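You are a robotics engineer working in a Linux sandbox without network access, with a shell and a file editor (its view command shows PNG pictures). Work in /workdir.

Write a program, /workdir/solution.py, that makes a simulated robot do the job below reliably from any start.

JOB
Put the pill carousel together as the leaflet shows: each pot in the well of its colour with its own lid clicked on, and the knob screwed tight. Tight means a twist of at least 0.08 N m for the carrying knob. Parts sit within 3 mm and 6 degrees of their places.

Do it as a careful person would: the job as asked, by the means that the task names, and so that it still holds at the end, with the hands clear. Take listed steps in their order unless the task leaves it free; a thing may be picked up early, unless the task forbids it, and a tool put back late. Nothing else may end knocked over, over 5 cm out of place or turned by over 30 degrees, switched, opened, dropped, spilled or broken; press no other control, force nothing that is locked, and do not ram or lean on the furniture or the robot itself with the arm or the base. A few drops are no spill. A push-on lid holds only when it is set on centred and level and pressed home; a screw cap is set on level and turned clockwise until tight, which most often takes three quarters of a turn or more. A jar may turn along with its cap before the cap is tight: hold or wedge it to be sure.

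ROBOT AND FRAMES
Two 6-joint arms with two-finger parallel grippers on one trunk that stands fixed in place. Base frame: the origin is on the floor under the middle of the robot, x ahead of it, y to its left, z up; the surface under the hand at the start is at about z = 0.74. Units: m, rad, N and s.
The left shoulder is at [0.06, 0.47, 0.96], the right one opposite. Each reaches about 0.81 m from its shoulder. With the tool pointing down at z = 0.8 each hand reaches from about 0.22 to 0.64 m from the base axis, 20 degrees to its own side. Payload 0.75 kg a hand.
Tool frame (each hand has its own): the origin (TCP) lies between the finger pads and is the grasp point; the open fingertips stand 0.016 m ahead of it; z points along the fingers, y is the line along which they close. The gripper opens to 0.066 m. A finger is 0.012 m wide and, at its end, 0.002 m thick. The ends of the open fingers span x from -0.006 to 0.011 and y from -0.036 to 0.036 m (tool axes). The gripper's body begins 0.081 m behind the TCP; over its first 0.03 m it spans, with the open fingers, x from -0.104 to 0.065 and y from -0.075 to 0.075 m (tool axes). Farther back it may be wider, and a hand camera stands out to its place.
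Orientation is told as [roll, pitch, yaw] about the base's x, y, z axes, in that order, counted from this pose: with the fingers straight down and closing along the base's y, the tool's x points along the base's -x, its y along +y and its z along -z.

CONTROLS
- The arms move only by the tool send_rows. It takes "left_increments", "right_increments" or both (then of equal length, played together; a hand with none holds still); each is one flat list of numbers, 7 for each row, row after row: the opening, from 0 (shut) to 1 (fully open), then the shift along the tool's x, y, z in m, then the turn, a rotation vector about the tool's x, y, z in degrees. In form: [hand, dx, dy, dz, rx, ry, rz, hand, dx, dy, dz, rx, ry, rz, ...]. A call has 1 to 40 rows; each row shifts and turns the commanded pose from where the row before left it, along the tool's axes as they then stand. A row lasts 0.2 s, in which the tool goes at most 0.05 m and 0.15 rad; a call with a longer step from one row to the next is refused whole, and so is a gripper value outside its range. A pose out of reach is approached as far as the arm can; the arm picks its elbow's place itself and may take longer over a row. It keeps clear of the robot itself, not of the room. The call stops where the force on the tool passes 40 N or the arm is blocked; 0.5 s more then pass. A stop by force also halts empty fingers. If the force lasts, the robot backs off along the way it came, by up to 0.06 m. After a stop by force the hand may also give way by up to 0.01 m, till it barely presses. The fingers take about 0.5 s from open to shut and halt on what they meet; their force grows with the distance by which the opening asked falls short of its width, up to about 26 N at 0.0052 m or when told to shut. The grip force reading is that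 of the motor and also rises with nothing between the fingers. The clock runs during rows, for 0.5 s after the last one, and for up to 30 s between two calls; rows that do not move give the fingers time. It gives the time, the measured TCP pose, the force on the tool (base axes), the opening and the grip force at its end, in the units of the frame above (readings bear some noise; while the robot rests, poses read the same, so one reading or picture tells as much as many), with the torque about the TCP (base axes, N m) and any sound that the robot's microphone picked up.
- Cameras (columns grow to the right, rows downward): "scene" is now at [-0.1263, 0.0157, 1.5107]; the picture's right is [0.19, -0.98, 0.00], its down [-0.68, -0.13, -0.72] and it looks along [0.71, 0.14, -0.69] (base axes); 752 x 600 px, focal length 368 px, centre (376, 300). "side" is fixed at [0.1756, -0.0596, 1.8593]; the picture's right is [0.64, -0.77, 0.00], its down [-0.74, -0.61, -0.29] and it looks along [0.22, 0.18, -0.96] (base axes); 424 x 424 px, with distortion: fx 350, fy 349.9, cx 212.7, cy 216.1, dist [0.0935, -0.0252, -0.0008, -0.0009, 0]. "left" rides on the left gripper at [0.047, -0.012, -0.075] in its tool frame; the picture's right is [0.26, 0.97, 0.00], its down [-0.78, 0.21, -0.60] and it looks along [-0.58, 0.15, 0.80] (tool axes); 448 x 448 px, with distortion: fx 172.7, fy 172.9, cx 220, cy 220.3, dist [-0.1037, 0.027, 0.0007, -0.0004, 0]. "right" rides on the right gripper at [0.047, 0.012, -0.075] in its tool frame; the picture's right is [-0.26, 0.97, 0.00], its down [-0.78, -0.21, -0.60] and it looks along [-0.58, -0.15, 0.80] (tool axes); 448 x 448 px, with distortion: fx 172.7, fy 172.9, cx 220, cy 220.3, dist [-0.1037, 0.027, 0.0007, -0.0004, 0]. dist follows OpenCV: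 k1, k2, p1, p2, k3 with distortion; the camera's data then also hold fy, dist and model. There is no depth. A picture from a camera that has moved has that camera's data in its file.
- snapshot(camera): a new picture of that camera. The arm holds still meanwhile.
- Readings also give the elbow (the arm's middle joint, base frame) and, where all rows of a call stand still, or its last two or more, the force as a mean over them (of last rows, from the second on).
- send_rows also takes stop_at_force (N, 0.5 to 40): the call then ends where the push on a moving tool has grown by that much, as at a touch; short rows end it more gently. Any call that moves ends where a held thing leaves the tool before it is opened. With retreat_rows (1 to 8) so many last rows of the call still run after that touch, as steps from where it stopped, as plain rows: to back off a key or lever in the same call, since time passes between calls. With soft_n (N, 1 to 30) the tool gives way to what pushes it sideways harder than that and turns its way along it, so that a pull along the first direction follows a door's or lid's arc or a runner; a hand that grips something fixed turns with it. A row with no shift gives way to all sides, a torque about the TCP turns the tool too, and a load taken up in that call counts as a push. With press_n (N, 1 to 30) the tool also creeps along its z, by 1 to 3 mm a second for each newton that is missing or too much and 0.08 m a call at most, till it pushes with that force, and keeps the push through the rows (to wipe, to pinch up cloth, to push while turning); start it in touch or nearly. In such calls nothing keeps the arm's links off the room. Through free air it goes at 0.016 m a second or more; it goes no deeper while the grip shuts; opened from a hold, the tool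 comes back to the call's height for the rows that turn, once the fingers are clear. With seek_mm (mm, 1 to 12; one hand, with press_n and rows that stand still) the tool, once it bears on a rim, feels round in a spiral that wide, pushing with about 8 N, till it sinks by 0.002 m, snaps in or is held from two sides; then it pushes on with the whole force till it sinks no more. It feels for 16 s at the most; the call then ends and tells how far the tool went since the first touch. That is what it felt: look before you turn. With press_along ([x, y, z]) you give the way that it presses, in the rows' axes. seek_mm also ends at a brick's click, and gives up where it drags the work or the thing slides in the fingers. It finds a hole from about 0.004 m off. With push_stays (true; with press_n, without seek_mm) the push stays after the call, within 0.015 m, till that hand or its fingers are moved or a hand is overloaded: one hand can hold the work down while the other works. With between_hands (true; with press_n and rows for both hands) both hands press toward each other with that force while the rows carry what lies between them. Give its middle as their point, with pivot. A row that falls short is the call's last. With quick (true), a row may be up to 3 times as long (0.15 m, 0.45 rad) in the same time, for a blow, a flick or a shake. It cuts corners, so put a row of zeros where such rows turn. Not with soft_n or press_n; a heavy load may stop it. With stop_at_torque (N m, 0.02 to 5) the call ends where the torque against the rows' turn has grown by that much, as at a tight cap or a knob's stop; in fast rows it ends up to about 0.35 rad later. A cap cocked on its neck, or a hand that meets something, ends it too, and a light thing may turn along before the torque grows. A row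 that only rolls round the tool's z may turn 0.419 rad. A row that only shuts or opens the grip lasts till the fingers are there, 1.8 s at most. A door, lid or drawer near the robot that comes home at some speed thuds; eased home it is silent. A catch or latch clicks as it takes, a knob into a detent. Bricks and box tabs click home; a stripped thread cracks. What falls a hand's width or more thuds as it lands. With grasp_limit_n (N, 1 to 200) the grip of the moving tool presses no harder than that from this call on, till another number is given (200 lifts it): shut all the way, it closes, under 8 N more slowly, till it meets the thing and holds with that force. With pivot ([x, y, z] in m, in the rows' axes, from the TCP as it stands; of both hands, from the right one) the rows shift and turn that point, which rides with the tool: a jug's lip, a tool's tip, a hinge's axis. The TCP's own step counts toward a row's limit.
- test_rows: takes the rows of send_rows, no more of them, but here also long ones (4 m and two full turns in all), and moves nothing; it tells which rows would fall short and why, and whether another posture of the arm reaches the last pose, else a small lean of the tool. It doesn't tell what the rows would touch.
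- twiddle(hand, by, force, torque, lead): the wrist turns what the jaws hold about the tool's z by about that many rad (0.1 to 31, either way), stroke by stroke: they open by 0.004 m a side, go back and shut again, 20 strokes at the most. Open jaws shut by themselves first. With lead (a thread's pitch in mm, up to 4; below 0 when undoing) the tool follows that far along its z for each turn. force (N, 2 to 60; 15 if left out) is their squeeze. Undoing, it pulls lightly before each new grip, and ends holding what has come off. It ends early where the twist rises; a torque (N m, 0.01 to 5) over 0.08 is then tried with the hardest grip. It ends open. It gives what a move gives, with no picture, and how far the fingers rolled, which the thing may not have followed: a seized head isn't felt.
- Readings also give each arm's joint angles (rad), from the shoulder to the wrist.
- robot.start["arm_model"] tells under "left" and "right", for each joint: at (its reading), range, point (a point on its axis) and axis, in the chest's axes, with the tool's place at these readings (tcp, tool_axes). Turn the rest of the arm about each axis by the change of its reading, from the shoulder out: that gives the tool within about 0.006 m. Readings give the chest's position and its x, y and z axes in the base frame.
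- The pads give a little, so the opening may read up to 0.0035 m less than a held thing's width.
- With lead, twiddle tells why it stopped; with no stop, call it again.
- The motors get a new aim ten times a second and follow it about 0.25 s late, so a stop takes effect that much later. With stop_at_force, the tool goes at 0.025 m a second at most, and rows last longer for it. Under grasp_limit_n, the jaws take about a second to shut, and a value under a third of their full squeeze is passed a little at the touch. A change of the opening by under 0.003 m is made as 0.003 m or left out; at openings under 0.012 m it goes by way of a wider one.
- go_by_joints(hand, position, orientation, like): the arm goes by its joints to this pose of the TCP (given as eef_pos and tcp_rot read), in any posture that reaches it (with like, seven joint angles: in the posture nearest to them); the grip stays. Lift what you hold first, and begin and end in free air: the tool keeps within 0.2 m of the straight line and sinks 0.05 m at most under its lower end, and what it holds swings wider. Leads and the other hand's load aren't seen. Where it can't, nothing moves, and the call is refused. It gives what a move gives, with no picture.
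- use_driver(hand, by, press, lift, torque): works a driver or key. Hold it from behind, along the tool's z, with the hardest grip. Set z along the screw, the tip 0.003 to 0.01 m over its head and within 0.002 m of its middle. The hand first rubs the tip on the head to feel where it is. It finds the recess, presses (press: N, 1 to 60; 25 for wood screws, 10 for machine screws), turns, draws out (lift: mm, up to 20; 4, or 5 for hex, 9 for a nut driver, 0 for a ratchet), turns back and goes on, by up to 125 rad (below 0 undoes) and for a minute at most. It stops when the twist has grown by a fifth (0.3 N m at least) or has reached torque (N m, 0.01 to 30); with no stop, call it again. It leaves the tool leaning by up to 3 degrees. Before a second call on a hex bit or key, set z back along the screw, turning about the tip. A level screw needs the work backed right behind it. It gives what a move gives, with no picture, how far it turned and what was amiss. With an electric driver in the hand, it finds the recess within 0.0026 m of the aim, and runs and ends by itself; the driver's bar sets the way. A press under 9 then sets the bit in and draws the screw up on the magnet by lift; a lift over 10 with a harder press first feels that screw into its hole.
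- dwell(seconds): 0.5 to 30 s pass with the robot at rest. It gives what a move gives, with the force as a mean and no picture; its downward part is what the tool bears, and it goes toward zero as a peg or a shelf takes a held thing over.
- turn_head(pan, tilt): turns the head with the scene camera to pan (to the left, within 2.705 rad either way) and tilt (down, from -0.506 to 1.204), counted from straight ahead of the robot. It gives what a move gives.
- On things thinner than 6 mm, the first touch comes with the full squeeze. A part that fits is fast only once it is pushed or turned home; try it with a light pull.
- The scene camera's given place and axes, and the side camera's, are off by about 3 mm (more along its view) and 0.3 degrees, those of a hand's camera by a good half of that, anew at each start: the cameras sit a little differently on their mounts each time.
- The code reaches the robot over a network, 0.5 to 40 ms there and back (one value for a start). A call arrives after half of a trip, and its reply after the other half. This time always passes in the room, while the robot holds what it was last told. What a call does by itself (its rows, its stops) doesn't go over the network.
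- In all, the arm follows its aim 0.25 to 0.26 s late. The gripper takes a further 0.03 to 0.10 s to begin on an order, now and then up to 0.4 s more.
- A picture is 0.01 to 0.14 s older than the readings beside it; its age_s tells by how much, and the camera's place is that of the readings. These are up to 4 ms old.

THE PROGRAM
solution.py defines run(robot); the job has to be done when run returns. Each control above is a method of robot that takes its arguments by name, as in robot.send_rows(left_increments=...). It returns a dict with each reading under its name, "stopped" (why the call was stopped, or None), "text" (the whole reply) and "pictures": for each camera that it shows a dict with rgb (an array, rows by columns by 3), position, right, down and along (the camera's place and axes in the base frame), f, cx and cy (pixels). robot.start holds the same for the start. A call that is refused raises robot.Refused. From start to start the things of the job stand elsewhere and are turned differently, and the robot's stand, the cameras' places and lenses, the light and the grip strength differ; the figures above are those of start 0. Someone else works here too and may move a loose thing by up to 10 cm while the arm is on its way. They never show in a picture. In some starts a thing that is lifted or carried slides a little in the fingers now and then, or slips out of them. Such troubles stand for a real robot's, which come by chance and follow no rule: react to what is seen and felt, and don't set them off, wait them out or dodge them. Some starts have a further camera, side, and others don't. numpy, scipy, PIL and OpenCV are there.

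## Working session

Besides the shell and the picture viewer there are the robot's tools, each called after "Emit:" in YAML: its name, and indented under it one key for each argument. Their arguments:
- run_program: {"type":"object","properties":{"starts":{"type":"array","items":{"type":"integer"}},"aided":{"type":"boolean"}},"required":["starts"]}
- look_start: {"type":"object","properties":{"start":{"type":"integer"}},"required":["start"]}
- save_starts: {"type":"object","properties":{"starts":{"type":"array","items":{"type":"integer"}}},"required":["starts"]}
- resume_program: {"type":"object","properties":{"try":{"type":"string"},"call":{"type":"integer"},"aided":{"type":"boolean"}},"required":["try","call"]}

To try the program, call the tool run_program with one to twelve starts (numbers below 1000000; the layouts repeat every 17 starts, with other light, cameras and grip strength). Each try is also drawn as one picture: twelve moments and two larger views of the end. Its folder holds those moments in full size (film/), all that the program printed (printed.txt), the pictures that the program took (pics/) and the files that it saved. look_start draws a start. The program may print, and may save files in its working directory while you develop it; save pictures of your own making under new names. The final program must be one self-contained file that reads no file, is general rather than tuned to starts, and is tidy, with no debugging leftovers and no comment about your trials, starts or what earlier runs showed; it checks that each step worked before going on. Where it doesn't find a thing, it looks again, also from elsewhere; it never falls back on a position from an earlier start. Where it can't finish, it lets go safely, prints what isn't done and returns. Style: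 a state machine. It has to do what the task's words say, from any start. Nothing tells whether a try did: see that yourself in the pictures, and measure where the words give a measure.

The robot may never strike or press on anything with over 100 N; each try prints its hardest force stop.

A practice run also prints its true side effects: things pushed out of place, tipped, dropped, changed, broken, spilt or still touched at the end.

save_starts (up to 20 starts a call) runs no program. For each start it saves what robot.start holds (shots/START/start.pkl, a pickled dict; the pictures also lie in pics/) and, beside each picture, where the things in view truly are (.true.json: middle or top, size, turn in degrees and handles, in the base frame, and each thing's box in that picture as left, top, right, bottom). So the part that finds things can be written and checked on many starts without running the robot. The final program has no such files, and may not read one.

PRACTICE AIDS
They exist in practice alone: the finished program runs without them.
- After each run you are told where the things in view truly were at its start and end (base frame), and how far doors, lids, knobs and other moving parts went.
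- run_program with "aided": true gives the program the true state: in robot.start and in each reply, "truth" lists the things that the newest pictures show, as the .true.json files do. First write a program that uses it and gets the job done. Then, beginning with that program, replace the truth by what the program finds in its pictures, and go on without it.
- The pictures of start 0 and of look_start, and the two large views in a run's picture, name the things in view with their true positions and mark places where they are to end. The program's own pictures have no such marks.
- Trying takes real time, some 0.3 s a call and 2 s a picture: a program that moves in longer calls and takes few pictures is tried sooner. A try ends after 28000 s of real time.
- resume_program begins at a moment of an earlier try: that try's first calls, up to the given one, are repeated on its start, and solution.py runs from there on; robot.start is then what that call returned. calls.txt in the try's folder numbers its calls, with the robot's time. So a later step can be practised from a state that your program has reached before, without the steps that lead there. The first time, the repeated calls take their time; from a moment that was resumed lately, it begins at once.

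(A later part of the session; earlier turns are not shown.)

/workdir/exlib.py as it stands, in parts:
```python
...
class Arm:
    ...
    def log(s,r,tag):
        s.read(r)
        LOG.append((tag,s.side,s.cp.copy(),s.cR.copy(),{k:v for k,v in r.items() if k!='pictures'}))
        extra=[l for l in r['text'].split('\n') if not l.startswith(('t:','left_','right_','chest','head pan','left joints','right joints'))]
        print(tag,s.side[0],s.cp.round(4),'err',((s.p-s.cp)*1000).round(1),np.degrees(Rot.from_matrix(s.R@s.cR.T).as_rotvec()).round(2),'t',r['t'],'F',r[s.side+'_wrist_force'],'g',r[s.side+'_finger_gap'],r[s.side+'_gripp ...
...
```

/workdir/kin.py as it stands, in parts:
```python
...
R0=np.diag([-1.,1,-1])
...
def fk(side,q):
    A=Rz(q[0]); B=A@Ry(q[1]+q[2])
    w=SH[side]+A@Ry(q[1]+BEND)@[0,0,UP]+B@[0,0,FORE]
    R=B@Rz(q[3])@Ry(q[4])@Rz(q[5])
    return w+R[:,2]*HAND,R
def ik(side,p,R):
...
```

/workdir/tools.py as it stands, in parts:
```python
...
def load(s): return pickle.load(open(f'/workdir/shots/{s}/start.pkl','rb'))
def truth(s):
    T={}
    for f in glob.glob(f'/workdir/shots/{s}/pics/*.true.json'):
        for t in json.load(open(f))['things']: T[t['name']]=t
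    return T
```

```bash
cd /workdir; cat src/a_base.py src/b_parts.py src/c_vision.py src/d_survey.py
```

```text
import itertools
from collections import namedtuple

import cv2
import numpy as np
from scipy.optimize import least_squares
from scipy.spatial.transform import Rotation

# ---------------------------------------------------------------- geometry

UP = np.array([0.0, 0.0, 1.0])
FINGERS_DOWN = np.diag([-1.0, 1.0, -1.0])


def turn(vector):
    return Rotation.from_rotvec(vector).as_matrix()


def turn_vector(R):
    return Rotation.from_matrix(R).as_rotvec()


def about_y(a):
    c, s = np.cos(a), np.sin(a)
    return np.array([[c, 0, s], [0, 1, 0], [-s, 0, c]])


def about_z(a):
    c, s = np.cos(a), np.sin(a)
    return np.array([[c, -s, 0], [s, c, 0], [0, 0, 1]])


def pose(R=np.eye(3), p=(0, 0, 0)):
    T = np.eye(4)
    T[:3, :3], T[:3, 3] = R, p
    return T


def inverse(T):
    return pose(T[:3, :3].T, -T[:3, :3].T @ T[:3, 3])


def apply(T, points):
    return np.asarray(points) @ T[:3, :3].T + T[:3, 3]


def shifted(T, by):
    return pose(T[:3, :3], T[:3, 3] + by)


def between(A, B, share):
    R = turn(share * turn_vector(B[:3, :3] @ A[:3, :3].T)) @ A[:3, :3]
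    return pose(R, A[:3, 3] + share * (B[:3, 3] - A[:3, 3]))


def swung(T, centre, angle):
    """T turned about the upright axis through centre."""
    c = np.array([centre[0], centre[1], 0.0])
    return pose(about_z(angle), c) @ pose(p=-c) @ T


def length(v):
    return np.linalg.norm(v, axis=-1)


def bearing(v):
    return np.arctan2(v[1], v[0])


def heading(angle):
    return np.stack([np.cos(angle), np.sin(angle), np.zeros_like(angle)], -1)


def wrapped(angle):
    return (angle + np.pi) % (2 * np.pi) - np.pi


def slant(T):
    """The angle between a pose's z and the vertical."""
    return np.arccos(np.clip(T[2, 2], -1, 1))


def aimed(yaw, lean):
    """Tool axes: fingers down, their tips leaning forward toward yaw."""
    return about_z(yaw) @ about_y(-lean) @ FINGERS_DOWN


class Setback(Exception):
    """A step did not work out; it may be tried again."""


# ---------------------------------------------------------------- the kit

TABLE = 0.74
Tube = namedtuple("Tube", "paint r z0 z1 bore x y", defaults=(0.0, 0.0, 0.0))
Part = namedtuple("Part", "paint r height")

COLOURS = ("green", "yellow", "orange", "red", "pink", "purple", "blue")  # the leaflet's order, anticlockwise
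WELL_STEP = 2 * np.pi / len(COLOURS)
WELL_CIRCLE, WELL_RIM, PLATE = 0.067, 0.0128, 0.0045
HUB, SPINDLE, SPINDLE_TIP, THREAD, HOLE = 0.015, 0.004, 0.131, 0.012, 0.0046

PARTS = {
    "foot": Part("steel", 0.08, 0.0117),
    "ring": Part("black", 0.0275, 0.008),
    "turntable": Part("white", 0.098, 0.028),
    "long column": Part("steel", 0.0129, 0.04),
    "dish": Part("white", 0.029, 0.014),
    "short column": Part("steel", 0.0099, 0.012),
    "knob": Part("teal", 0.0173, 0.0165),
    **{c + " pot": Part(c, 0.0208, 0.034) for c in COLOURS},
    **{c + " lid": Part(c, 0.0245, 0.0115) for c in COLOURS},
}


def well(colour):
    """A well's middle on the turntable's plate."""
    return WELL_CIRCLE * heading(WELL_STEP * COLOURS.index(colour)) + PLATE * UP


def shape(name):
    """A part as tubes along z, standing on its origin."""
    paint, r, height = PARTS[name]
    if name == "foot":
        return [Tube(paint, r, 0, height), Tube("mirror", SPINDLE, height, SPINDLE_TIP - THREAD),
                Tube("thread", SPINDLE, SPINDLE_TIP - THREAD, SPINDLE_TIP)]
    if name == "turntable":
        rims = [Tube(c, 0.0255, PLATE, WELL_RIM, 0.0219, *well(c)[:2]) for c in COLOURS]
        return [Tube(paint, r, 0, PLATE), Tube(paint, HUB, PLATE, height), *rims]
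    return [Tube(paint, r, 0, height)]


def moved(tubes, by):
    return [t._replace(x=t.x + by[0], y=t.y + by[1], z0=t.z0 + by[2], z1=t.z1 + by[2]) for t in tubes]


def placed(tubes, T):
    """Tubes set upright at the pose T."""
    spots = apply(T, [(t.x, t.y, 0) for t in tubes])
    return [t._replace(x=x, y=y, z0=t.z0 + T[2, 3], z1=t.z1 + T[2, 3]) for t, (x, y, _) in zip(tubes, spots)]


# ---------------------------------------------------------------- pictures

# Colours as log(red / green), log(blue / green): hue in degrees, least and greatest saturation.
PALETTE = {
    "wood": (-37, 0.3, 0.52), "grey": (90, 0.0, 0.1), "red": (-3, 0.85, 2.6), "orange": (-58, 0.85, 2.6),
    "yellow": (-85, 0.7, 3.0), "green": (-134, 0.6, 2.4), "teal": (181, 0.5, 2.0), "blue": (128, 0.6, 2.2),
    "purple": (58, 0.7, 2.2), "pink": (29, 0.33, 1.1),
}
WOOD = np.float32([0.33, -0.25])
GREYS = ("black", "steel", "white", "thread", "mirror")
Fit = namedtuple("Fit", "T quality information")


def sample(image, px):
    grid = np.asarray(px, np.float32).reshape(-1, px.shape[-2], 2)
    rows = [cv2.remap(image, g[..., 0], g[..., 1], cv2.INTER_LINEAR, borderMode=cv2.BORDER_REPLICATE)
            for g in np.array_split(grid, 1 + len(grid) // 30000)]
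    return np.concatenate(rows).reshape(px.shape[:-1] + image.shape[2:])


class View:
    """A picture with its camera, and how much each pixel looks like each paint."""

    def __init__(self, picture, T=None):
        u, _, v = np.linalg.svd(np.column_stack([picture["right"], picture["down"], picture["along"]]))
        self.T = pose(u @ v, picture["position"]) if T is None else T
        self.focal = np.array([picture["f"], picture.get("fy", picture["f"])])
        self.centre = np.array([picture["cx"], picture["cy"]])
        self.distortion = np.array(picture.get("dist", np.zeros(5)), float)
        self.rgb = cv2.GaussianBlur(np.asarray(picture["rgb"], np.float32), (0, 0), 0.7)
        self.size = np.array(self.rgb.shape[1::-1])
        self.hidden = np.zeros(self.rgb.shape[:2], np.uint8)
        logs = np.log(self.rgb + 8)
        self.light = logs.mean(-1)
        self.chroma = np.stack([logs[..., 0] - logs[..., 1], logs[..., 2] - logs[..., 1]], -1)
        self.cast, self.table_light, self.share = np.zeros(2, np.float32), 4.4, {}

    @property
    def eye(self):
        return self.T[:3, 3]

    def balance(self, cast=None):
        """Take colour cast and brightness from the table top, and sort the pixels by paint."""
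        grid = np.array(list(itertools.product(np.arange(0.26, 0.7, 0.008), np.arange(-0.5, 0.5, 0.008), [TABLE])))
        u, v = self.pixels(grid[self.sees(grid)]).astype(int).T
        chroma, light = self.chroma[v, u], self.light[v, u]
        wood = length(chroma - WOOD) < 0.2
        if wood.sum() > 100:
            self.cast, self.table_light = np.median(chroma[wood], 0) - WOOD, np.median(light[wood])
        if cast is not None:
            self.cast = cast
        chroma, weights = self.chroma - self.cast, {}
        for paint, (hue, least, most) in PALETTE.items():
            c, s = np.float32(heading(np.radians(hue))[:2])
            along, across = chroma[..., 0] * c + chroma[..., 1] * s, chroma[..., 1] * c - chroma[..., 0] * s
            nearest = np.clip(along, least, most)
            weights[paint] = (0.3 + ((along - nearest) / 0.12) ** 2 + (across / (0.08 + 0.1 * nearest)) ** 2) ** -2
        total = sum(weights.values())
        self.share = {paint: np.float32(w / total) for paint, w in weights.items()}
        self.share.update({paint: self.share["grey"] for paint in GREYS})
        return self

    def pixels(self, points):
        local = apply(inverse(self.T), points)
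        x = np.clip(local[..., :2] / np.maximum(local[..., 2:], 1e-3), -3, 3)
        r2, xy = (x * x).sum(-1, keepdims=True), x[..., :1] * x[..., 1:]
        k1, k2, p1, p2, k3 = self.distortion
        bent = x * (1 + r2 * (k1 + r2 * (k2 + r2 * k3))) + 2 * xy * [p1, p2] + (r2 + 2 * x * x) * [p2, p1]
        return self.centre + self.focal * bent

    def rays(self, px):
        K = np.array([[self.focal[0], 0, self.centre[0]], [0, self.focal[1], self.centre[1]], [0, 0, 1]])
        x = cv2.undistortPointsIter(np.asarray(px, float).reshape(-1, 1, 2), K, self.distortion, None, None,
                                    (3, 12, 1e-7))[:, 0]
        rays = np.c_[x, np.ones(len(x))] @ self.T[:3, :3].T
        return rays / length(rays)[:, None]

    def sees(self, points):
        px = self.pixels(points)
        ok = (px > 4).all(-1) & (px < self.size - 5).all(-1) & (apply(inverse(self.T), points)[..., 2] > 0.01)
        u, v = px[ok].astype(int).T
        ok[ok] = self.hidden[v, u] == 0
        return ok

    def shares(self, paints, px):
        out = np.zeros(px.shape[:-1], np.float32)
        for paint in set(paints):
            out[paints == paint] = sample(self.share[paint], px[paints == paint])
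        return out

    def normals(self, points, tangents):
        along = self.pixels(points + 1e-4 * tangents) - self.pixels(points)
        return along[:, ::-1] * [1, -1] / (length(along)[:, None] + 1e-12)

    def gradients(self, points, normals):
        """How far each point's image moves along its normal, in pixels for each metre that it is shifted."""
        px = self.pixels(points)
        return np.stack([((self.pixels(points + d) - px) * normals).sum(1) for d in 1e-5 * np.eye(3)], 1) * 1e5


def first_hit(view, px, bodies):
    """For each pixel the number of the nearest tube that it shows, or -1."""
    rays = view.rays(px)
    nearest, who, number = np.full(len(rays), np.inf), np.full(len(rays), -1), 0
    for T, tubes in bodies:
        eye, d = apply(inverse(T), view.eye), rays @ T[:3, :3]
        a = (d[:, :2] ** 2).sum(1) + 1e-12
        for t in tubes:
            o = eye - (t.x, t.y, 0)
            b, c, hits = d[:, :2] @ o[:2], o[:2] @ o[:2], []
            for z in (t.z0, t.z1):
                far = (z - o[2]) / (d[:, 2] + 1e-12)
                r2 = c + far * (2 * b + far * a)
                hits.append((far, (r2 < t.r ** 2) & (r2 >= t.bore ** 2)))
            for r, sign in ((t.r, -1), (t.bore, 1)):
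                square = b * b - a * (c - r * r)
                far = (sign * np.sqrt(np.maximum(square, 0)) - b) / a
                z = o[2] + far * d[:, 2]
                hits.append((far, (square > 0) & (z > t.z0) & (z < t.z1)))
            for far, ok in hits:
                ok &= (far > 0) & (far < nearest)
                nearest[ok], who[ok] = far[ok], number
            number += 1
    return who


def outline(view, T, tubes, others=()):
    """Points of a body where its paint ends in the picture: places on the body, outward normals, paints."""
    eye, points, tangents, owners = apply(inverse(T), view.eye), [], [], []
    for i, t in enumerate(tubes):
        if t.paint == "mirror":
            continue
        axis = np.array([t.x, t.y, 0])
        e = eye - axis
        scale = view.focal[0] / length(e - t.z1 * UP)
        angles = np.linspace(0, 2 * np.pi, int(np.clip(2 * t.r * scale, 20, 120)), endpoint=False)
        for r, z in itertools.product((t.r, t.bore) if t.bore else (t.r,), (t.z0, t.z1)):
            points.append(axis + r * heading(angles) + z * UP)
            tangents.append(heading(angles + np.pi / 2))
        count = int((t.z1 - t.z0) * scale / 3)
        if length(e[:2]) > t.r and count:
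            heights = t.z0 + (t.z1 - t.z0) * (np.arange(count)[:, None] + 0.5) / count
            for sign in (-1, 1):
                points.append(axis + t.r * heading(bearing(e) + sign * np.arccos(t.r / length(e[:2]))) + heights * UP)
                tangents.append(np.tile(UP, (count, 1)))
        owners += [i] * (sum(map(len, points)) - len(owners))
    points, tangents, owners = np.vstack(points), np.vstack(tangents), np.array(owners)
    seen = view.sees(apply(T, points))
    points, tangents, owners = points[seen], tangents[seen], owners[seen]
    if not len(points):
        return points, points[:, :2], owners
    px, normals = view.pixels(apply(T, points)), view.normals(apply(T, points), tangents @ T[:3, :3].T)
    bodies = [(T, tubes), *others]
    paints = np.array(["grey" if t.paint in GREYS else t.paint for _, ts in bodies for t in ts] + ["none"])
    hits = first_hit(view, np.vstack([px + k * normals for k in (-2, -0.15, 0.15, 2)]), bodies).reshape(4, -1)
    same = paints[hits] == paints[owners]
    forward = (hits[1] == owners) & same[0] & ~same[2] & ~same[3]
    backward = (hits[2] == owners) & same[3] & ~same[1] & ~same[0]
    normals[backward] *= -1
    keep = forward | backward
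    return points[keep], normals[keep], paints[owners[keep]]


def peaks(steps, strength, merit):
    """Along each row the place of the peak of strength that has most merit, and that merit."""
    top = np.zeros(strength.shape, bool)
    top[:, 1:-1] = (strength[:, 1:-1] >= strength[:, :-2]) & (strength[:, 1:-1] > strength[:, 2:])
    merit = merit * top
    rows, k = np.arange(len(merit)), merit.argmax(1).clip(1, len(steps) - 2)
    a, b, c = strength[rows, k - 1], strength[rows, k], strength[rows, k + 1]
    return steps[k] + 0.25 * np.clip((a - c) / np.minimum(a - 2 * b + c, -1e-6), -1, 1), merit[rows, k]


def find_edges(view, px, normals, paints, reach):
    steps = np.arange(-reach - 3, reach + 3.1, 0.5)
    lines = px[:, None] + steps[:, None] * normals[:, None]
    rgb, share = sample(view.rgb, lines), view.shares(paints, lines)
    contrast, steps = length(rgb[:, 7:-5] - rgb[:, 5:-7]), steps[6:-6]
    ends = np.maximum(share[:, 3:-9], share[:, 1:-11]) * (1 - np.minimum(share[:, 9:-3], share[:, 11:-1]))
    offset, merit = peaks(steps, contrast, ends * contrast / (contrast + 8) * np.exp(-0.5 * (steps / reach) ** 2))
    return px + offset[:, None] * normals, merit > 0.12


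def fit(view, guess, tubes, others=(), tilt=0.01, spin=1e-4, slide=0.01, rise=0.01, search=20):
    """The pose at which a body's outline matches the picture. The four leeways say how far the guess may be off."""
    T, lost = guess.copy(), Fit(guess, 0.0, np.zeros((6, 6)))
    if search:
        points, normals, paints = outline(view, T, tubes, others)
        if len(points) < 8:
            return lost
        steps = np.arange(-search, search + 1, 2)
        shifts = np.array(list(itertools.product(steps, steps)))
        px, out = view.pixels(apply(T, points))[:, None] + shifts, 2.5 * normals[:, None]
        match = (view.shares(paints, px - out) * (1 - view.shares(paints, px + out))).mean(0)
        best = shifts[np.argmax(match * np.exp(-0.15 * (length(shifts) / search) ** 2))]
        middle = apply(T, points).mean(0)
        before, after = view.rays(view.pixels(middle) + np.array([(0, 0), best]))
        T[:3, 3] += (after - before) * length(middle - view.eye)
    prior = np.diag(np.array([tilt, tilt, spin, slide, slide, rise]) ** -2.0)
    for reach, slack in ((8, 4), (6, 2.5), (4, 1.2), (3, 0.7), (2.5, 0.6)):
        points, normals, paints = outline(view, T, tubes, others)
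        if len(points) < 8:
            return lost
        edges, found = find_edges(view, view.pixels(apply(T, points)), normals, paints, reach)
        for _ in range(4):
            world = apply(T, points)
            miss = ((edges - view.pixels(world)) * normals).sum(1)
            gradients = view.gradients(world, normals)
            J = np.c_[np.cross(world - T[:3, 3], gradients), gradients]
            weights = 4 * min(1, 60 / len(points)) * found / (1 + (miss / slack) ** 2)
            drift = np.r_[turn_vector(T[:3, :3] @ guess[:3, :3].T), T[:3, 3] - guess[:3, 3]]
            information = J.T @ (J * weights[:, None])
            step = np.linalg.solve(information + prior, J.T @ (weights * miss) - prior @ drift)
            T = pose(turn(step[:3]) @ T[:3, :3], T[:3, 3] + step[3:])
    return Fit(T, float(np.mean(found & (abs(miss) < 1.2))), information)


# ---------------------------------------------------------------- finding the parts from the head

CELL = 0.004
GRID = np.stack(np.meshgrid(np.arange(0.16, 0.86, CELL), np.arange(-0.8, 0.8, CELL), [TABLE], indexing="ij"), -1)[:, :, 0]
# Brightness against the table top, as a logarithm: usual value and spread.
BRIGHTNESS = {"foot": (0.5, 0.3), "ring": (-0.45, 0.3), "dish": (0.65, 0.35), "long column": (0.0, 0.35),
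              "short column": (0.0, 0.35), "turntable": (0.85, 0.3)}


def cell_of(xy):
    index = np.round((np.asarray(xy)[..., :2] - GRID[0, 0, :2]) / CELL).astype(int)
    return tuple(np.moveaxis(np.clip(index, 0, np.array(GRID.shape[:2]) - 1), -1, 0))


def table_top(view):
    """Two masks over GRID: the table, and where its bare wood shows."""
    px = view.pixels(GRID)
    wood = (length(sample(view.chroma, px) - view.cast - WOOD) < 0.17) & view.sees(GRID)
    wood &= sample(view.light, px) < view.table_light + 0.45
    wood = cv2.morphologyEx(np.uint8(wood), cv2.MORPH_CLOSE, np.ones((3, 3), np.uint8))
    wood = cv2.morphologyEx(wood, cv2.MORPH_OPEN, np.ones((5, 5), np.uint8))
    count, labels, stats, _ = cv2.connectedComponentsWithStats(wood)
    if count < 2:
        raise Setback("the table is not in view")
    bare = labels == 1 + stats[1:, cv2.CC_STAT_AREA].argmax()
    table = cv2.fillConvexPoly(np.zeros_like(wood), cv2.convexHull(cv2.findNonZero(np.uint8(bare))), 1)
    return table > 0, bare


def silhouette(view, spots, r, height, count=24):
    """For upright cylinders at these spots, the pixels round their outlines."""
    angles = np.linspace(0, 2 * np.pi, count, endpoint=False)
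    toward = np.arctan2(*(view.eye - spots).T[1::-1])
    z = height * np.clip(0.5 - 1.5 * np.cos(angles), 0, 1)
    return view.pixels(spots[:, None] + r * heading(toward[:, None] + angles) + z[:, None] * UP)


def likeness(view, name):
    """How much each pixel looks like this part."""
    share = view.share[PARTS[name].paint]
    if name not in BRIGHTNESS:
        return share
    usual, spread = BRIGHTNESS[name]
    off = np.maximum(abs(view.light - view.table_light - usual) - spread, 0)
    share = share * np.exp(-(off / 0.2) ** 2)
    return np.float32(share + sum(view.share[c] for c in COLOURS) if name == "turntable" else share)


def best_spot(view, name, allowed, claimed):
    """Where the picture looks most like this part standing on the table, and how much."""
    _, r, height = PARTS[name]
    height = PLATE if name == "turntable" else height
    like = likeness(view, name) * ~claimed
    spots = GRID[allowed]
    spots = spots[sample(cv2.blur(like, (5, 5)), view.pixels(spots + height / 2 * UP)[:, None])[:, 0] > 0.25]
    if not len(spots):
        return 0.0, None
    rim = sample(like, silhouette(view, spots, r - 0.004, height)).mean(1)
    core = sample(like, silhouette(view, spots, r / 2, height)).mean(1)
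    around = silhouette(view, spots, r + 0.007, height)
    score = (0.75 * rim + 0.25 * core) * (1 - sample(like, around).mean(1))
    score *= np.minimum(1, 2 * sample(view.share["wood"], around).mean(1))
    return float(score.max()), spots[score.argmax()]


def turntable_angle(view, spot):
    """The bearing of the first well of a turntable that lies at spot."""
    angles = np.arange(0, 2 * np.pi, 0.04)
    rim = 0.0235 * heading(np.linspace(0, 2 * np.pi, 16, endpoint=False)) + 0.009 * UP
    score = sum(sample(view.share[c], view.pixels(spot + WELL_CIRCLE * heading(angles + i * WELL_STEP)[:, None] + rim)).mean(1)
                for i, c in enumerate(COLOURS))
    return angles[score.argmax()]


def find_parts(view, names, allowed, known=()):
    """Poses of those named parts that the picture shows on the table; known tubes are not looked at."""
    claimed, allowed, found = np.zeros(view.hidden.shape, np.uint8), allowed.copy(), {}

    def claim(tubes):
        for t in tubes:
            px = silhouette(view, np.array([[t.x, t.y, t.z0]]), t.r + 0.002, t.z1 - t.z0)[0]
            cv2.fillConvexPoly(claimed, cv2.convexHull(np.int32(px.round())), 1)
            allowed[length(GRID[..., :2] - (t.x, t.y)) < t.r + 0.006] = False

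    claim(known)
    for group in ([n for n in names if PARTS[n].r > 0.05], [n for n in names if 0.015 < PARTS[n].r <= 0.05],
                  [n for n in names if PARTS[n].r <= 0.015]):
        best = {name: best_spot(view, name, allowed, claimed > 0) for name in group}
        while best:
            name = max(best, key=lambda n: best[n][0])
            score, spot = best.pop(name)
            if score < 0.3:
                break
            T = pose(about_z(turntable_angle(view, spot) if name == "turntable" else 0), spot)
            T = fit(view, T, shape(name), tilt=1e-4, spin=0.05 if name == "turntable" else 1e-4, slide=0.003,
                    rise=1e-5, search=0).T
            found[name] = T
            claim(placed(shape(name), T))
            for other, (_, there) in best.items():
                if there is not None and length(there - spot) < PARTS[name].r + PARTS[other].r + 0.03:
                    best[other] = best_spot(view, other, allowed, claimed > 0)
    return found
```

```bash
cd /workdir; cat kin.py exlib.py tools.py sheet.py t_survey.py
```

```text
import numpy as np
from scipy.spatial.transform import Rotation as Rot
R0=np.diag([-1.,1,-1])
SH={'left':np.array([.06,.47,.96]),'right':np.array([.06,-.47,.96])}
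UP=np.hypot(.3,.06);BEND=np.arctan2(.06,.3);FORE=.3;HAND=.1997
def Rx(a): c,s=np.cos(a),np.sin(a); return np.array([[1,0,0],[0,c,-s],[0,s,c]])
def Ry(a): c,s=np.cos(a),np.sin(a); return np.array([[c,0,s],[0,1,0],[-s,0,c]])
def Rz(a): c,s=np.cos(a),np.sin(a); return np.array([[c,-s,0],[s,c,0],[0,0,1]])
def fk(side,q):
    A=Rz(q[0]); B=A@Ry(q[1]+q[2])
    w=SH[side]+A@Ry(q[1]+BEND)@[0,0,UP]+B@[0,0,FORE]
    R=B@Rz(q[3])@Ry(q[4])@Rz(q[5])
    return w+R[:,2]*HAND,R
def ik(side,p,R):
    w=p-R[:,2]*HAND-SH[side]; d=np.linalg.norm(w); r=np.hypot(w[0],w[1])
    if d>=UP+FORE: return None
    q0=np.arctan2(w[1],w[0])
    up=np.arctan2(r,w[2])-np.arccos((UP**2+d*d-FORE**2)/(2*UP*d))
    fo=np.arctan2(r-UP*np.sin(up),w[2]-UP*np.cos(up))
    M=(Rz(q0)@Ry(fo)).T@R
    return np.array([q0,up-BEND,fo-up+BEND,np.arctan2(M[1,2],M[0,2]),np.arccos(M[2,2]),np.arctan2(M[2,1],-M[2,0])])
import numpy as np, pickle, time
from scipy.spatial.transform import Rotation as Rot
np.set_printoptions(suppress=True,linewidth=200)
R0=np.diag([-1.,1,-1])
def rpy2R(r): return Rot.from_euler('xyz',r).as_matrix()@R0
def R2rpy(R): return Rot.from_matrix(R@R0).as_euler('xyz')
def tilt(yaw,th): return rpy2R([0,-th,yaw])
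SH={'left':np.array([.06,.47,.96]),'right':np.array([.06,-.47,.96])}
def az(side,p): return np.arctan2(p[1]-SH[side][1],p[0]-SH[side][0])
LOG=[]
class Arm:
    def __init__(s,robot,side):
        s.robot=robot;s.side=side;s.read(robot.start);s.cp=s.p.copy();s.cR=s.R.copy();s.open=1.
    def read(s,r):
        s.p=np.array(r[s.side+'_eef_pos']);s.R=rpy2R(r[s.side+'_tcp_rot']);s.r=r
    def rows(s,p,R,step=0.04,ang=0.12,p0=None,Rs=None):
        p0=s.cp if p0 is None else p0; Rs=s.cR if Rs is None else Rs
        rv=Rot.from_matrix(Rs.T@R).as_rotvec()
        n=max(1,int(np.ceil(max(np.linalg.norm(p-p0)/step,np.linalg.norm(rv)/ang))))
        out=[];Rc=Rs
        for i in range(n):
            out+=[s.open]+list(Rc.T@(p-p0)/n)+list(np.degrees(rv/n))
            Rc=Rc@Rot.from_rotvec(rv/n).as_matrix()
        return [float(x) for x in out]
    def log(s,r,tag):
        s.read(r)
        LOG.append((tag,s.side,s.cp.copy(),s.cR.copy(),{k:v for k,v in r.items() if k!='pictures'}))
        extra=[l for l in r['text'].split('\n') if not l.startswith(('t:','left_','right_','chest','head pan','left joints','right joints'))]
        print(tag,s.side[0],s.cp.round(4),'err',((s.p-s.cp)*1000).round(1),np.degrees(Rot.from_matrix(s.R@s.cR.T).as_rotvec()).round(2),'t',r['t'],'F',r[s.side+'_wrist_force'],'g',r[s.side+'_finger_gap'],r[s.side+'_gripper_force'],extra or '')
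    def go(s,p,R=None,step=0.04,ang=0.12,hold=0,tag='go',**k):
        p=np.array(p,float);R=s.cR if R is None else R
        r=s.robot.send_rows(**{s.side+'_increments':s.rows(p,R,step,ang)+[s.open,0,0,0,0,0,0]*hold},**k)
        s.cp=p;s.cR=R;s.log(r,tag)
        return r
    def grip(s,gap,**k):
        s.open=min(1.,gap/0.066); return s.go(s.cp,tag='grip',**k)
    def jgo(s,p,R,**k):
        r=s.robot.go_by_joints(hand=s.side,position=[float(x) for x in p],orientation=[float(x) for x in R2rpy(R)],**k)
        s.cp=np.array(p,float);s.cR=R;s.log(r,'jgo');return r
    def snap(s,tag='snap'):
        r=s.robot.snapshot(camera=s.side)
        LOG.append((tag,s.side,s.cp.copy(),s.cR.copy(),dict(r,last={k:v for k,v in s.r.items() if k!='pictures'})))
        return r
def save(): pickle.dump(LOG,open('log.pkl','wb'))
import pickle,json,glob,numpy as np,cv2
def load(s): return pickle.load(open(f'/workdir/shots/{s}/start.pkl','rb'))
def truth(s):
    T={}
    for f in glob.glob(f'/workdir/shots/{s}/pics/*.true.json'):
        for t in json.load(open(f))['things']: T[t['name']]=t
    return T
import sys,pickle,cv2,numpy as np
def snaps(run):
    return [(t,s,r) for t,s,cp,cR,r in pickle.load(open(run+'/log.pkl','rb')) if 'pictures' in r and r['pictures']]
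def sheet(ims,cols,out='/workdir/pics/a.png',scale=1):
    ims=[cv2.resize(i,None,fx=scale,fy=scale,interpolation=cv2.INTER_CUBIC if scale>1 else cv2.INTER_AREA) for i in ims]
    while len(ims)%cols: ims.append(np.zeros_like(ims[0]))
    cv2.imwrite(out,np.vstack([np.hstack(ims[i:i+cols]) for i in range(0,len(ims),cols)]))
import sys,time
for f in ('a_base','b_parts','c_vision','d_survey'): exec(open(f'src/{f}.py').read())
from tools import *
from sheet import sheet
np.set_printoptions(suppress=True,linewidth=200,precision=1)
NM={'carousel foot':'foot','glide ring':'ring','carousel turntable':'turntable','dose dish':'dish'}
def nm(n): return NM.get(n,n.replace(' pill pot',' pot').replace(' pot lid',' lid'))
def show(v,F,bare=None):
    im=np.ascontiguousarray(v.rgb[...,::-1].astype(np.uint8))
    for n,T in F.items():
        px=silhouette(v,T[None,:3,3],PARTS[n].r+.004,PARTS[n].height)[0]
        cv2.polylines(im,[np.int32(px.round())],True,(255,255,0) if 'lid' in n else (255,255,255),1)
    return im
if __name__=='__main__':
  out=[]
  for s in list(range(17))+[17,18,22,39,1000,123456]:
    t=time.time();v=View(load(s)['pictures']['scene']).balance();table,bare=table_top(v)
    F=find_parts(v,list(PARTS),table);T={nm(k):x for k,x in truth(s).items()}
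    vis={nm(x['name']) for x in json.load(open(f'shots/{s}/pics/000_scene.true.json'))['things'] if 'box' in x}
    E={n:(F[n][:2,3]-T[n]['centre'][:2])*1e3 for n in F if n in T};m=np.median(list(E.values()),0)
    bad={n:e.round() for n,e in E.items() if length(e-m)>6}
    ang=wrapped(bearing(F['turntable'][:2,0])-np.radians(T['turntable']['yaw']-90)+3*WELL_STEP) if 'turntable' in F else 9
    print(s,'%.1fs'%(time.time()-t),'bias',m,'rms %.1f'%np.sqrt(np.mean([length(e-m)**2 for n,e in E.items() if n not in bad])),'ang %.1f'%np.degrees(ang),'missing',[n+('*' if n in vis else '') for n in PARTS if n not in F],'bad',bad)
    out.append(show(v,F))
  pickle.dump(out,open('/tmp/out.pkl','wb'))
```

View /workdir/start0/pics/000_scene.png

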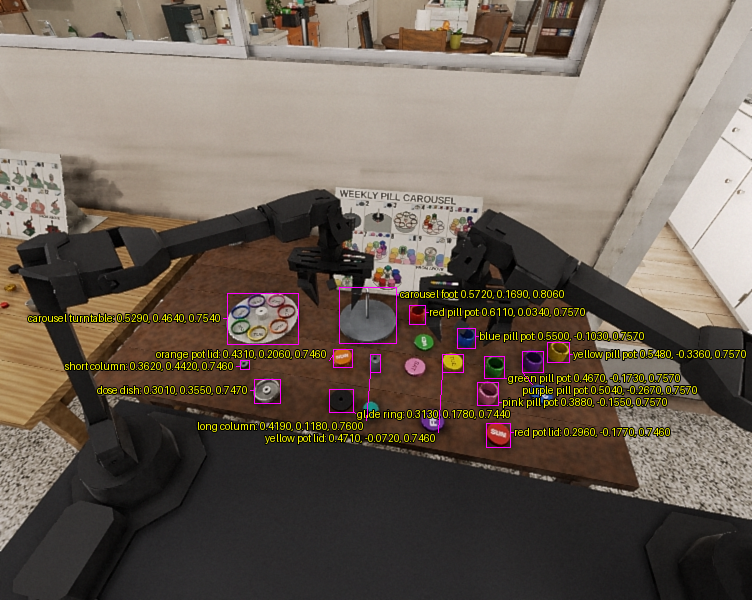

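```bash
cd /workdir; cat m3.py; echo ------; cat m4.py | head -60; echo -----; cat ex3.py | head -80
```

```text
from m2 import *
np.set_printoptions(precision=4)
MR=np.array([[0.2563,-0.7752,-0.5773],[0.9666,0.2058,0.1527],[0.0004,-0.5972,0.8021]])
starts=list(range(17))+[17,18,22,39,1000,123456]
def view(s,side):
    d=load(s);v=View(d['pictures'][side]);v.T=inv(toolT(d,side))@v.T;v.given=v.T[:3,3].copy()
    v.T[:3,3]=[.047,-.0125 if side=='left' else .0125,-.0745];return v
# segments for the left camera, by mean-picture pixels and rough z
v=view(0,'left')
def at(p,z): r=v.rays(np.array([p])/1.5-.17)[0];return v.T[:3,3]+r*(z-v.T[2,3])/r[2]
SEG=np.array([[at((243,280),.012),at((160,445),-.04)],[at((238,255),.012),at((140,264),-.025)],
 [at((408,322),.012),at((435,475),-.04)],[at((425,301),.012),at((520,361),-.025)]])
def obs(v,side,SEG):
    t=np.linspace(0,1,25)[:,None];m=np.array([1,1 if side=='left' else -1,1])
    P=np.vstack([a+t*(b-a) for a,b in SEG])*m;D=np.repeat(SEG[:,1]-SEG[:,0],25,0)*m
    px=v.pixels(P);n=(v.pixels(P+1e-3*D)-px)[:,::-1]*[1,-1];n/=np.linalg.norm(n,axis=1,keepdims=True)
    n*=np.repeat([1,-1,-1,1],25)[:,None]*m[1]
    return P,px,n
def search(v,px,n,reach):
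    s=np.arange(-reach-2,reach+2.1,.5);l=sample(v.light,px[:,None]+s[:,None]*n[:,None]);I=np.exp(l)
    g=I[:,6:-2]-I[:,2:-6];sc=(l[:,8:]-l[:,:-8]);s=s[4:-4]
    pk=np.zeros_like(g,bool);pk[:,1:-1]=(g[:,1:-1]>=g[:,:-2])&(g[:,1:-1]>g[:,2:]);sc=sc*pk*np.exp(-.3*(s/reach)**2)
    k=sc.argmax(1).clip(1,len(s)-2);i=np.arange(len(px));a,b,c=g[i,k-1],g[i,k],g[i,k+1]
    return s[k]+0.25*np.clip((a-c)/np.minimum(a-2*b+c,-1e-6),-1,1),sc[i,k]>.15
V=[(view(s,side),side) for s in starts for side in ('left','right')]
for it in range(3):
    RES=[];X=[]
    for v,side in V:
        for reach in (10,5,3):
            P,px,n=obs(v,side,SEG);off,ok=search(v,px,n,reach)
            G=np.stack([((v.pixels(P-d)-px)*n).sum(1) for d in 1e-5*np.eye(3)],1)*1e5;d=np.zeros(3)
            for k in range(6):
                r=off-G@d;w=ok/(1+(r/(3 if k<2 else .7))**2);d=np.linalg.solve(G.T@(G*w[:,None])+np.eye(3)*1e4,G.T@(w*off))
            v.T[:3,3]+=d
        RES.append(np.where(ok,r,np.nan));X.append(v.T[:3,3]*[1,1 if side=='left' else -1,1])
    X=np.array(X);R=np.nanmedian(RES,0);mean=X.mean(0)-[.047,-.0125,-.0745]
    print('mean',mean,'std',X.std(0),'res',np.nanmedian(abs(np.array(RES)-R)),R.reshape(4,25)[:,::6].round(2))
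    v0=view(0,'left');P,px,n=obs(v0,'left',SEG)
    for k in range(4):
        c=np.polyfit(np.linspace(0,1,25),R[25*k:25*k+25],1)
        for e,i in ((0,25*k),(1,25*k+24)):
            r=v0.rays(px[i]+n[i]*np.polyval(c,e))[0];SEG[k,e]=v0.T[:3,3]+r*(SEG[k,e,2]-v0.T[2,3])/r[2]-mean
print(SEG.reshape(4,6))
G=np.array([v.given*[1,1 if side=='left' else -1,1] for v,side in V]);print('given std',G.std(0),'diff std',(G-X).std(0),G.mean(0))
print((X[:8]*1e3).round(1))
------
from m2 import *
from kin import fk,ik
FINGER=np.array([[-.002,-.001,.017],[.009,-.001,.017],[-.002,.003,.017],[.009,.003,.017],[-.024,.004,-.056],[.033,-.001,-.053],[.033,.012,-.053],[.025,.026,-.05],[.018,.018,-.022],[-.024,.026,-.056],[.014,.045,-.066],[-.012,.045,-.066]])
def mask(v,Ttool,gap):
    for sg in (-1,1):
        P=FINGER*[1,sg,1]+[0,sg*gap/2,0];Q=apply(inv(v.T)@Ttool,P);x=Q[:,:2]/np.maximum(Q[:,2:],.004)
        h=cv2.convexHull(x.astype(np.float32))[:,0];t=np.linspace(0,1,12)[:,None,None];h=(h*(1-t)+np.roll(h,-1,0)*t).transpose(1,0,2).reshape(-1,2).clip(-1.7,1.7)
        px=v.pixels(apply(v.T,np.c_[h,np.ones(len(h))]));cv2.fillPoly(v.hidden,[px.round().astype(np.int32)],1)
    v.hidden[385:]=1;v.hidden[:]=cv2.dilate(v.hidden,np.ones((9,9),np.uint8))
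if __name__=='__main__':
    np.set_printoptions(precision=2)
    for run in ('runs/005_start9','runs/005_start26'):
      for side in ('left','right'):
        A=np.array([inv(toolT(r['last'],s))@View(r['pictures'][s]).T for t,s,r in snaps(run) if s==side][:8])
        print(A[:,:3,3].mean(0)*1e3,A[:,:3,3].std(0)*1e3,A[:,:3,:3].std(0).max()*1e3)
    out=[]
    for t,s,r in snaps('runs/004_start9')[:4]+snaps('runs/005_start9')[-4:-2]:
        v=View(r['pictures'][s]);mask(v,toolT(r['last'],s),r['last'][s+'_finger_gap'])
        im=(255*(v.rgb[...,::-1]/255)**.6).astype(np.uint8);cs,_=cv2.findContours(v.hidden,cv2.RETR_LIST,cv2.CHAIN_APPROX_NONE);cv2.drawContours(im,cs,-1,(0,0,255),1);out.append(im)
    sheet(out,3)
-----
def run(robot):
    L=Arm(robot,'left');R=Arm(robot,'right')
    R.go([0.25,-0.45,1.05],tilt(0,0))
    def look(A,xy,z,th,tag,dyaw=0,back=0):
        a=az(A.side,xy)
        P=np.array([xy[0]-back*np.cos(a),xy[1]-back*np.sin(a),z]);Q=tilt(a+dyaw,th)
        if np.linalg.norm(P[:2]-A.cp[:2])>0.07:
            A.go([A.cp[0],A.cp[1],0.9]);A.go([P[0],P[1],max(z,0.9)],Q)
        A.go(P,Q,hold=1,tag=tag);A.snap(tag)
    foot=(0.487,0.081)
    look(L,foot,0.95,0.1,'foot');look(L,foot,0.91,0.3,'foot');look(L,foot,0.90,0.6,'foot')
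    L.go([0.43,0.13,0.9]);L.go([0.44,0.125,0.86],tilt(-0.74,0.7),hold=1);L.snap('foot');L.go([0.43,0.13,0.93])
    look(L,(0.521,0.376),0.87,0.0,'tt');look(L,(0.521,0.376),0.81,0.0,'tt');look(L,(0.521,0.376),0.81,0.5,'tt')
    for n,xy,z in (('short',(0.29,0.39),0.785),('dish',(0.319,0.321),0.785),('long',(0.302,0.212),0.81),('ring',(0.332,0.089),0.785)):
        look(L,xy,z,0.0,n);look(L,xy,z,0.45,n)
    L.go([0.33,0.1,0.95]);L.go([0.25,0.45,1.05],tilt(0,0))
    robot.snapshot(camera='scene')
    for n,xy,z in (('yellowlid',(0.3,-0.05),0.785),('knob',(0.385,-0.025),0.80),('pinkpot',(0.424,-0.118),0.80),('orangepot',(0.545,-0.054),0.80),('redlid',(0.463,-0.45),0.785)):
        look(R,xy,z,0.0 if n!='orangepot' else 0.3,n);look(R,xy,z,0.5,n)
    save()
```

```bash
cd /workdir; cat > m10.py <<'EOF'
import pickle,numpy as np
from kin import *
from scipy.spatial.transform import Rotation as Rot
np.set_printoptions(suppress=True,linewidth=200,precision=3)
def jac(side,q):
    p,R=fk(side,q);J=np.zeros((6,6))
    for i in range(6):
        p2,R2=fk(side,q+1e-6*np.eye(6)[i]);J[:3,i]=(p2-p)/1e-6;J[3:,i]=Rot.from_matrix(R2@R.T).as_rotvec()/1e-6
    return J
for run in ('002_start2','004_start9','005_start9','006_start3','006_start9'):
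  try: L=pickle.load(open(f'runs/{run}/log.pkl','rb'))
  except Exception as e: print(run,e);continue
  for sd in ('left','right'):
    E=[];TQ=[]
    for tag,side,cp,cR,r in L:
        if side!=sd or side+'_eef_pos' not in r: continue
        if 'out of reach' in r.get('text',''): break
        R=Rot.from_euler('xyz',r[side+'_tcp_rot']).as_matrix()@R0
        q=ik(side,np.array(r[side+'_eef_pos']),R);qc=ik(side,cp,cR)
        if q is None or qc is None or q[4]<.3: continue
        E.append(qc-q);TQ.append(jac(side,q).T@np.r_[r[side+'_wrist_force'],r[side+'_moment']])
    if len(E)<8: continue
    E=np.array(E);TQ=np.array(TQ)
    print(run,sd,len(E))
    for j in range(6):
        c=np.polyfit(E[:,j],TQ[:,j],1);print('  j',j,'slope',c.round(2),'corr %.2f'%np.corrcoef(E[:,j],TQ[:,j])[0,1],'e std %.1f'%(E[:,j].std()*1e3),'tq std %.3f'%TQ[:,j].std())
EOF
python3 m10.py; python3 -c "
from tools import *
for s in (0,1,5,9,22,1000): 
    T=truth(s);d=load(s);print(s,T['carousel foot'],d['chest position'])
print(load(0).keys()); print(load(0)['text'][:1500])
"
```

```text
002_start2 [Errno 2] No such file or directory: 'runs/002_start2/log.pkl'
004_start9 left 55
  j 0 slope [-40.76  -0.07] corr -0.28 e std 2.0 tq std 0.285
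  j 1 slope [8.11 0.21] corr 0.07 e std 9.7 tq std 1.056
  j 2 slope [-275.88   -0.69] corr -0.87 e std 8.1 tq std 2.566
  j 3 slope [-10.66  -0.04] corr -0.21 e std 2.2 tq std 0.114
  j 4 slope [241.28   0.13] corr 0.64 e std 4.0 tq std 1.493
  j 5 slope [ 2.1 -0. ] corr 0.18 e std 2.8 tq std 0.034
005_start9 left 24
  j 0 slope [-8.81  0.01] corr -0.07 e std 2.4 tq std 0.305
  j 1 slope [-59.85   0.36] corr -0.47 e std 11.7 tq std 1.497
  j 2 slope [-163.41    0.23] corr -0.74 e std 11.4 tq std 2.537
  j 3 slope [0.76 0.01] corr 0.06 e std 8.1 tq std 0.111
  j 4 slope [53.45  0.24] corr 0.28 e std 8.0 tq std 1.537
  j 5 slope [0. 0.] corr 0.00 e std 7.5 tq std 0.038
005_start9 right 18
  j 0 slope [-15.08  -0.  ] corr -0.13 e std 2.3 tq std 0.279
  j 1 slope [-64.24   0.19] corr -0.54 e std 13.9 tq std 1.640
  j 2 slope [-183.62    0.25] corr -0.80 e std 9.8 tq std 2.249
  j 3 slope [ 1.6  -0.01] corr 0.16 e std 7.5 tq std 0.073
  j 4 slope [100.62   0.23] corr 0.47 e std 7.0 tq std 1.489
  j 5 slope [3.78 0.01] corr 0.40 e std 4.2 tq std 0.039
006_start3 left 43
  j 0 slope [-19.21   0.05] corr -0.26 e std 3.5 tq std 0.257
  j 1 slope [-33.74  -0.43] corr -0.31 e std 14.1 tq std 1.511
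  j 2 slope [-225.52   -2.27] corr -0.84 e std 9.6 tq std 2.597
  j 3 slope [-12.7    0.01] corr -0.51 e std 4.5 tq std 0.111
  j 4 slope [89.32 -0.19] corr 0.28 e std 5.6 tq std 1.771
  j 5 slope [ 0.11 -0.01] corr 0.01 e std 4.7 tq std 0.058
006_start3 right 43
  j 0 slope [-23.25  -0.05] corr -0.22 e std 2.9 tq std 0.299
  j 1 slope [-34.45  -0.44] corr -0.37 e std 14.4 tq std 1.340
  j 2 slope [-195.3    -1.21] corr -0.74 e std 8.9 tq std 2.373
  j 3 slope [-11.01  -0.01] corr -0.34 e std 3.8 tq std 0.123
  j 4 slope [15.96 -0.17] corr 0.07 e std 7.6 tq std 1.686
  j 5 slope [-2.52 -0.01] corr -0.26 e std 4.9 tq std 0.047
006_start9 left 43
  j 0 slope [-22.5   -0.06] corr -0.16 e std 2.2 tq std 0.313
  j 1 slope [-20.59  -0.19] corr -0.20 e std 13.5 tq std 1.403
  j 2 slope [-232.83   -1.56] corr -0.77 e std 9.2 tq std 2.766
  j 3 slope [-4.81 -0.02] corr -0.19 e std 4.1 tq std 0.102
  j 4 slope [-26.03  -0.19] corr -0.09 e std 6.3 tq std 1.925
  j 5 slope [ 1.32 -0.  ] corr 0.11 e std 3.6 tq std 0.044
006_start9 right 43
  j 0 slope [-37.71  -0.01] corr -0.26 e std 2.6 tq std 0.372
  j 1 slope [-34.42  -0.29] corr -0.36 e std 14.1 tq std 1.343
  j 2 slope [-225.79   -1.46] corr -0.78 e std 8.3 tq std 2.409
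  j 3 slope [-8.09 -0.01] corr -0.32 e std 4.2 tq std 0.108
  j 4 slope [26.6  -0.06] corr 0.10 e std 6.6 tq std 1.712
  j 5 slope [-1.64  0.  ] corr -0.15 e std 4.5 tq std 0.050
0 {'name': 'carousel foot', 'centre': [0.572, 0.169, 0.806], 'size': [0.16, 0.16, 0.131], 'yaw': -93.0, 'tilt': 0, 'foot_top_z': [0.74, 0.871], 'box': [156, 187, 222, 258]} [-0.0001, -0.0002, 0.9599]
1 {'name': 'carousel foot', 'centre': [0.531, 0.031, 0.806], 'size': [0.16, 0.16, 0.131], 'yaw': 19.0, 'tilt': 0, 'foot_top_z': [0.74, 0.871], 'box': [131, 189, 191, 268]} [0.0001, 0.0001, 0.9601]
5 {'name': 'carousel foot', 'centre': [0.483, 0.183, 0.806], 'size': [0.16, 0.16, 0.131], 'yaw': -97.0, 'tilt': 0, 'foot_top_z': [0.74, 0.871], 'box': [172, 168, 237, 234]} [0.0002, -0.0, 0.96]
9 {'name': 'carousel foot', 'centre': [0.487, 0.081, 0.806], 'size': [0.16, 0.16, 0.131], 'yaw': 180.0, 'tilt': 0, 'foot_top_z': [0.74, 0.871], 'box': [115, 141, 200, 220]} [0.0001, 0.0001, 0.96]
22 {'name': 'carousel foot', 'centre': [0.483, 0.183, 0.806], 'size': [0.16, 0.16, 0.131], 'yaw': -97.0, 'tilt': 0, 'foot_top_z': [0.74, 0.871], 'box': [117, 102, 203, 189]} [-0.0, 0.0001, 0.96]
1000 {'name': 'carousel foot', 'centre': [0.571, 0.075, 0.806], 'size': [0.16, 0.16, 0.131], 'yaw': 102.0, 'tilt': 0, 'foot_top_z': [0.74, 0.871], 'box': [163, 212, 217, 272]} [0.0002, -0.0003, 0.96]
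dict_keys(['stopped', 'text', 't', 'left_eef_pos', 'left_tcp_rot', 'left_wrist_force', 'left_moment', 'left_finger_gap', 'left_gripper_force', 'left_joint angles', 'left_elbow', 'right_eef_pos', 'right_tcp_rot', 'right_wrist_force', 'right_moment', 'right_finger_gap', 'right_gripper_force', 'right_joint angles', 'right_elbow', 'chest position', 'chest axes', 'head pan, tilt', 'pictures', 'arm_model'])
t: 0.0
left_eef_pos: [0.3713, 0.1893, 1.0121]
left_tcp_rot: [0.009, 0.012, -0.004]
left_wrist_force: [-0.6, 0.7, -0.9]
left_moment: [-0.04, -0.05, 0.01]
left_finger_gap: 0.066
left_gripper_force: 0.1
left_joint angles: [0.733, 0.22, 0.0, 1.445, 0.002, 1.492, 0.73]
left_elbow: [0.1519, 0.3869, 1.24]
right_eef_pos: [0.2821, -0.0578, 1.0634]
right_tcp_rot: [-0.014, 0.011, 0.005]
right_wrist_force: [0.4, -0.2, 0.1]
right_moment: [-0.02, -0.01, -0.03]
right_finger_gap: 0.066
right_gripper_force: 0.1
right_joint angles: [1.075, 0.419, 0.0, 0.972, 0.003, 1.768, 1.07]
right_elbow: [0.144, -0.315, 1.2099]
chest position: [-0.0001, -0.0002, 0.9599]
chest axes: [[1.0, 0.0, 0.0], [0.0, 1.0, 0.0], [0.0, 0.0, 1.0]]
head pan, tilt: [0.194, 0.764]
```

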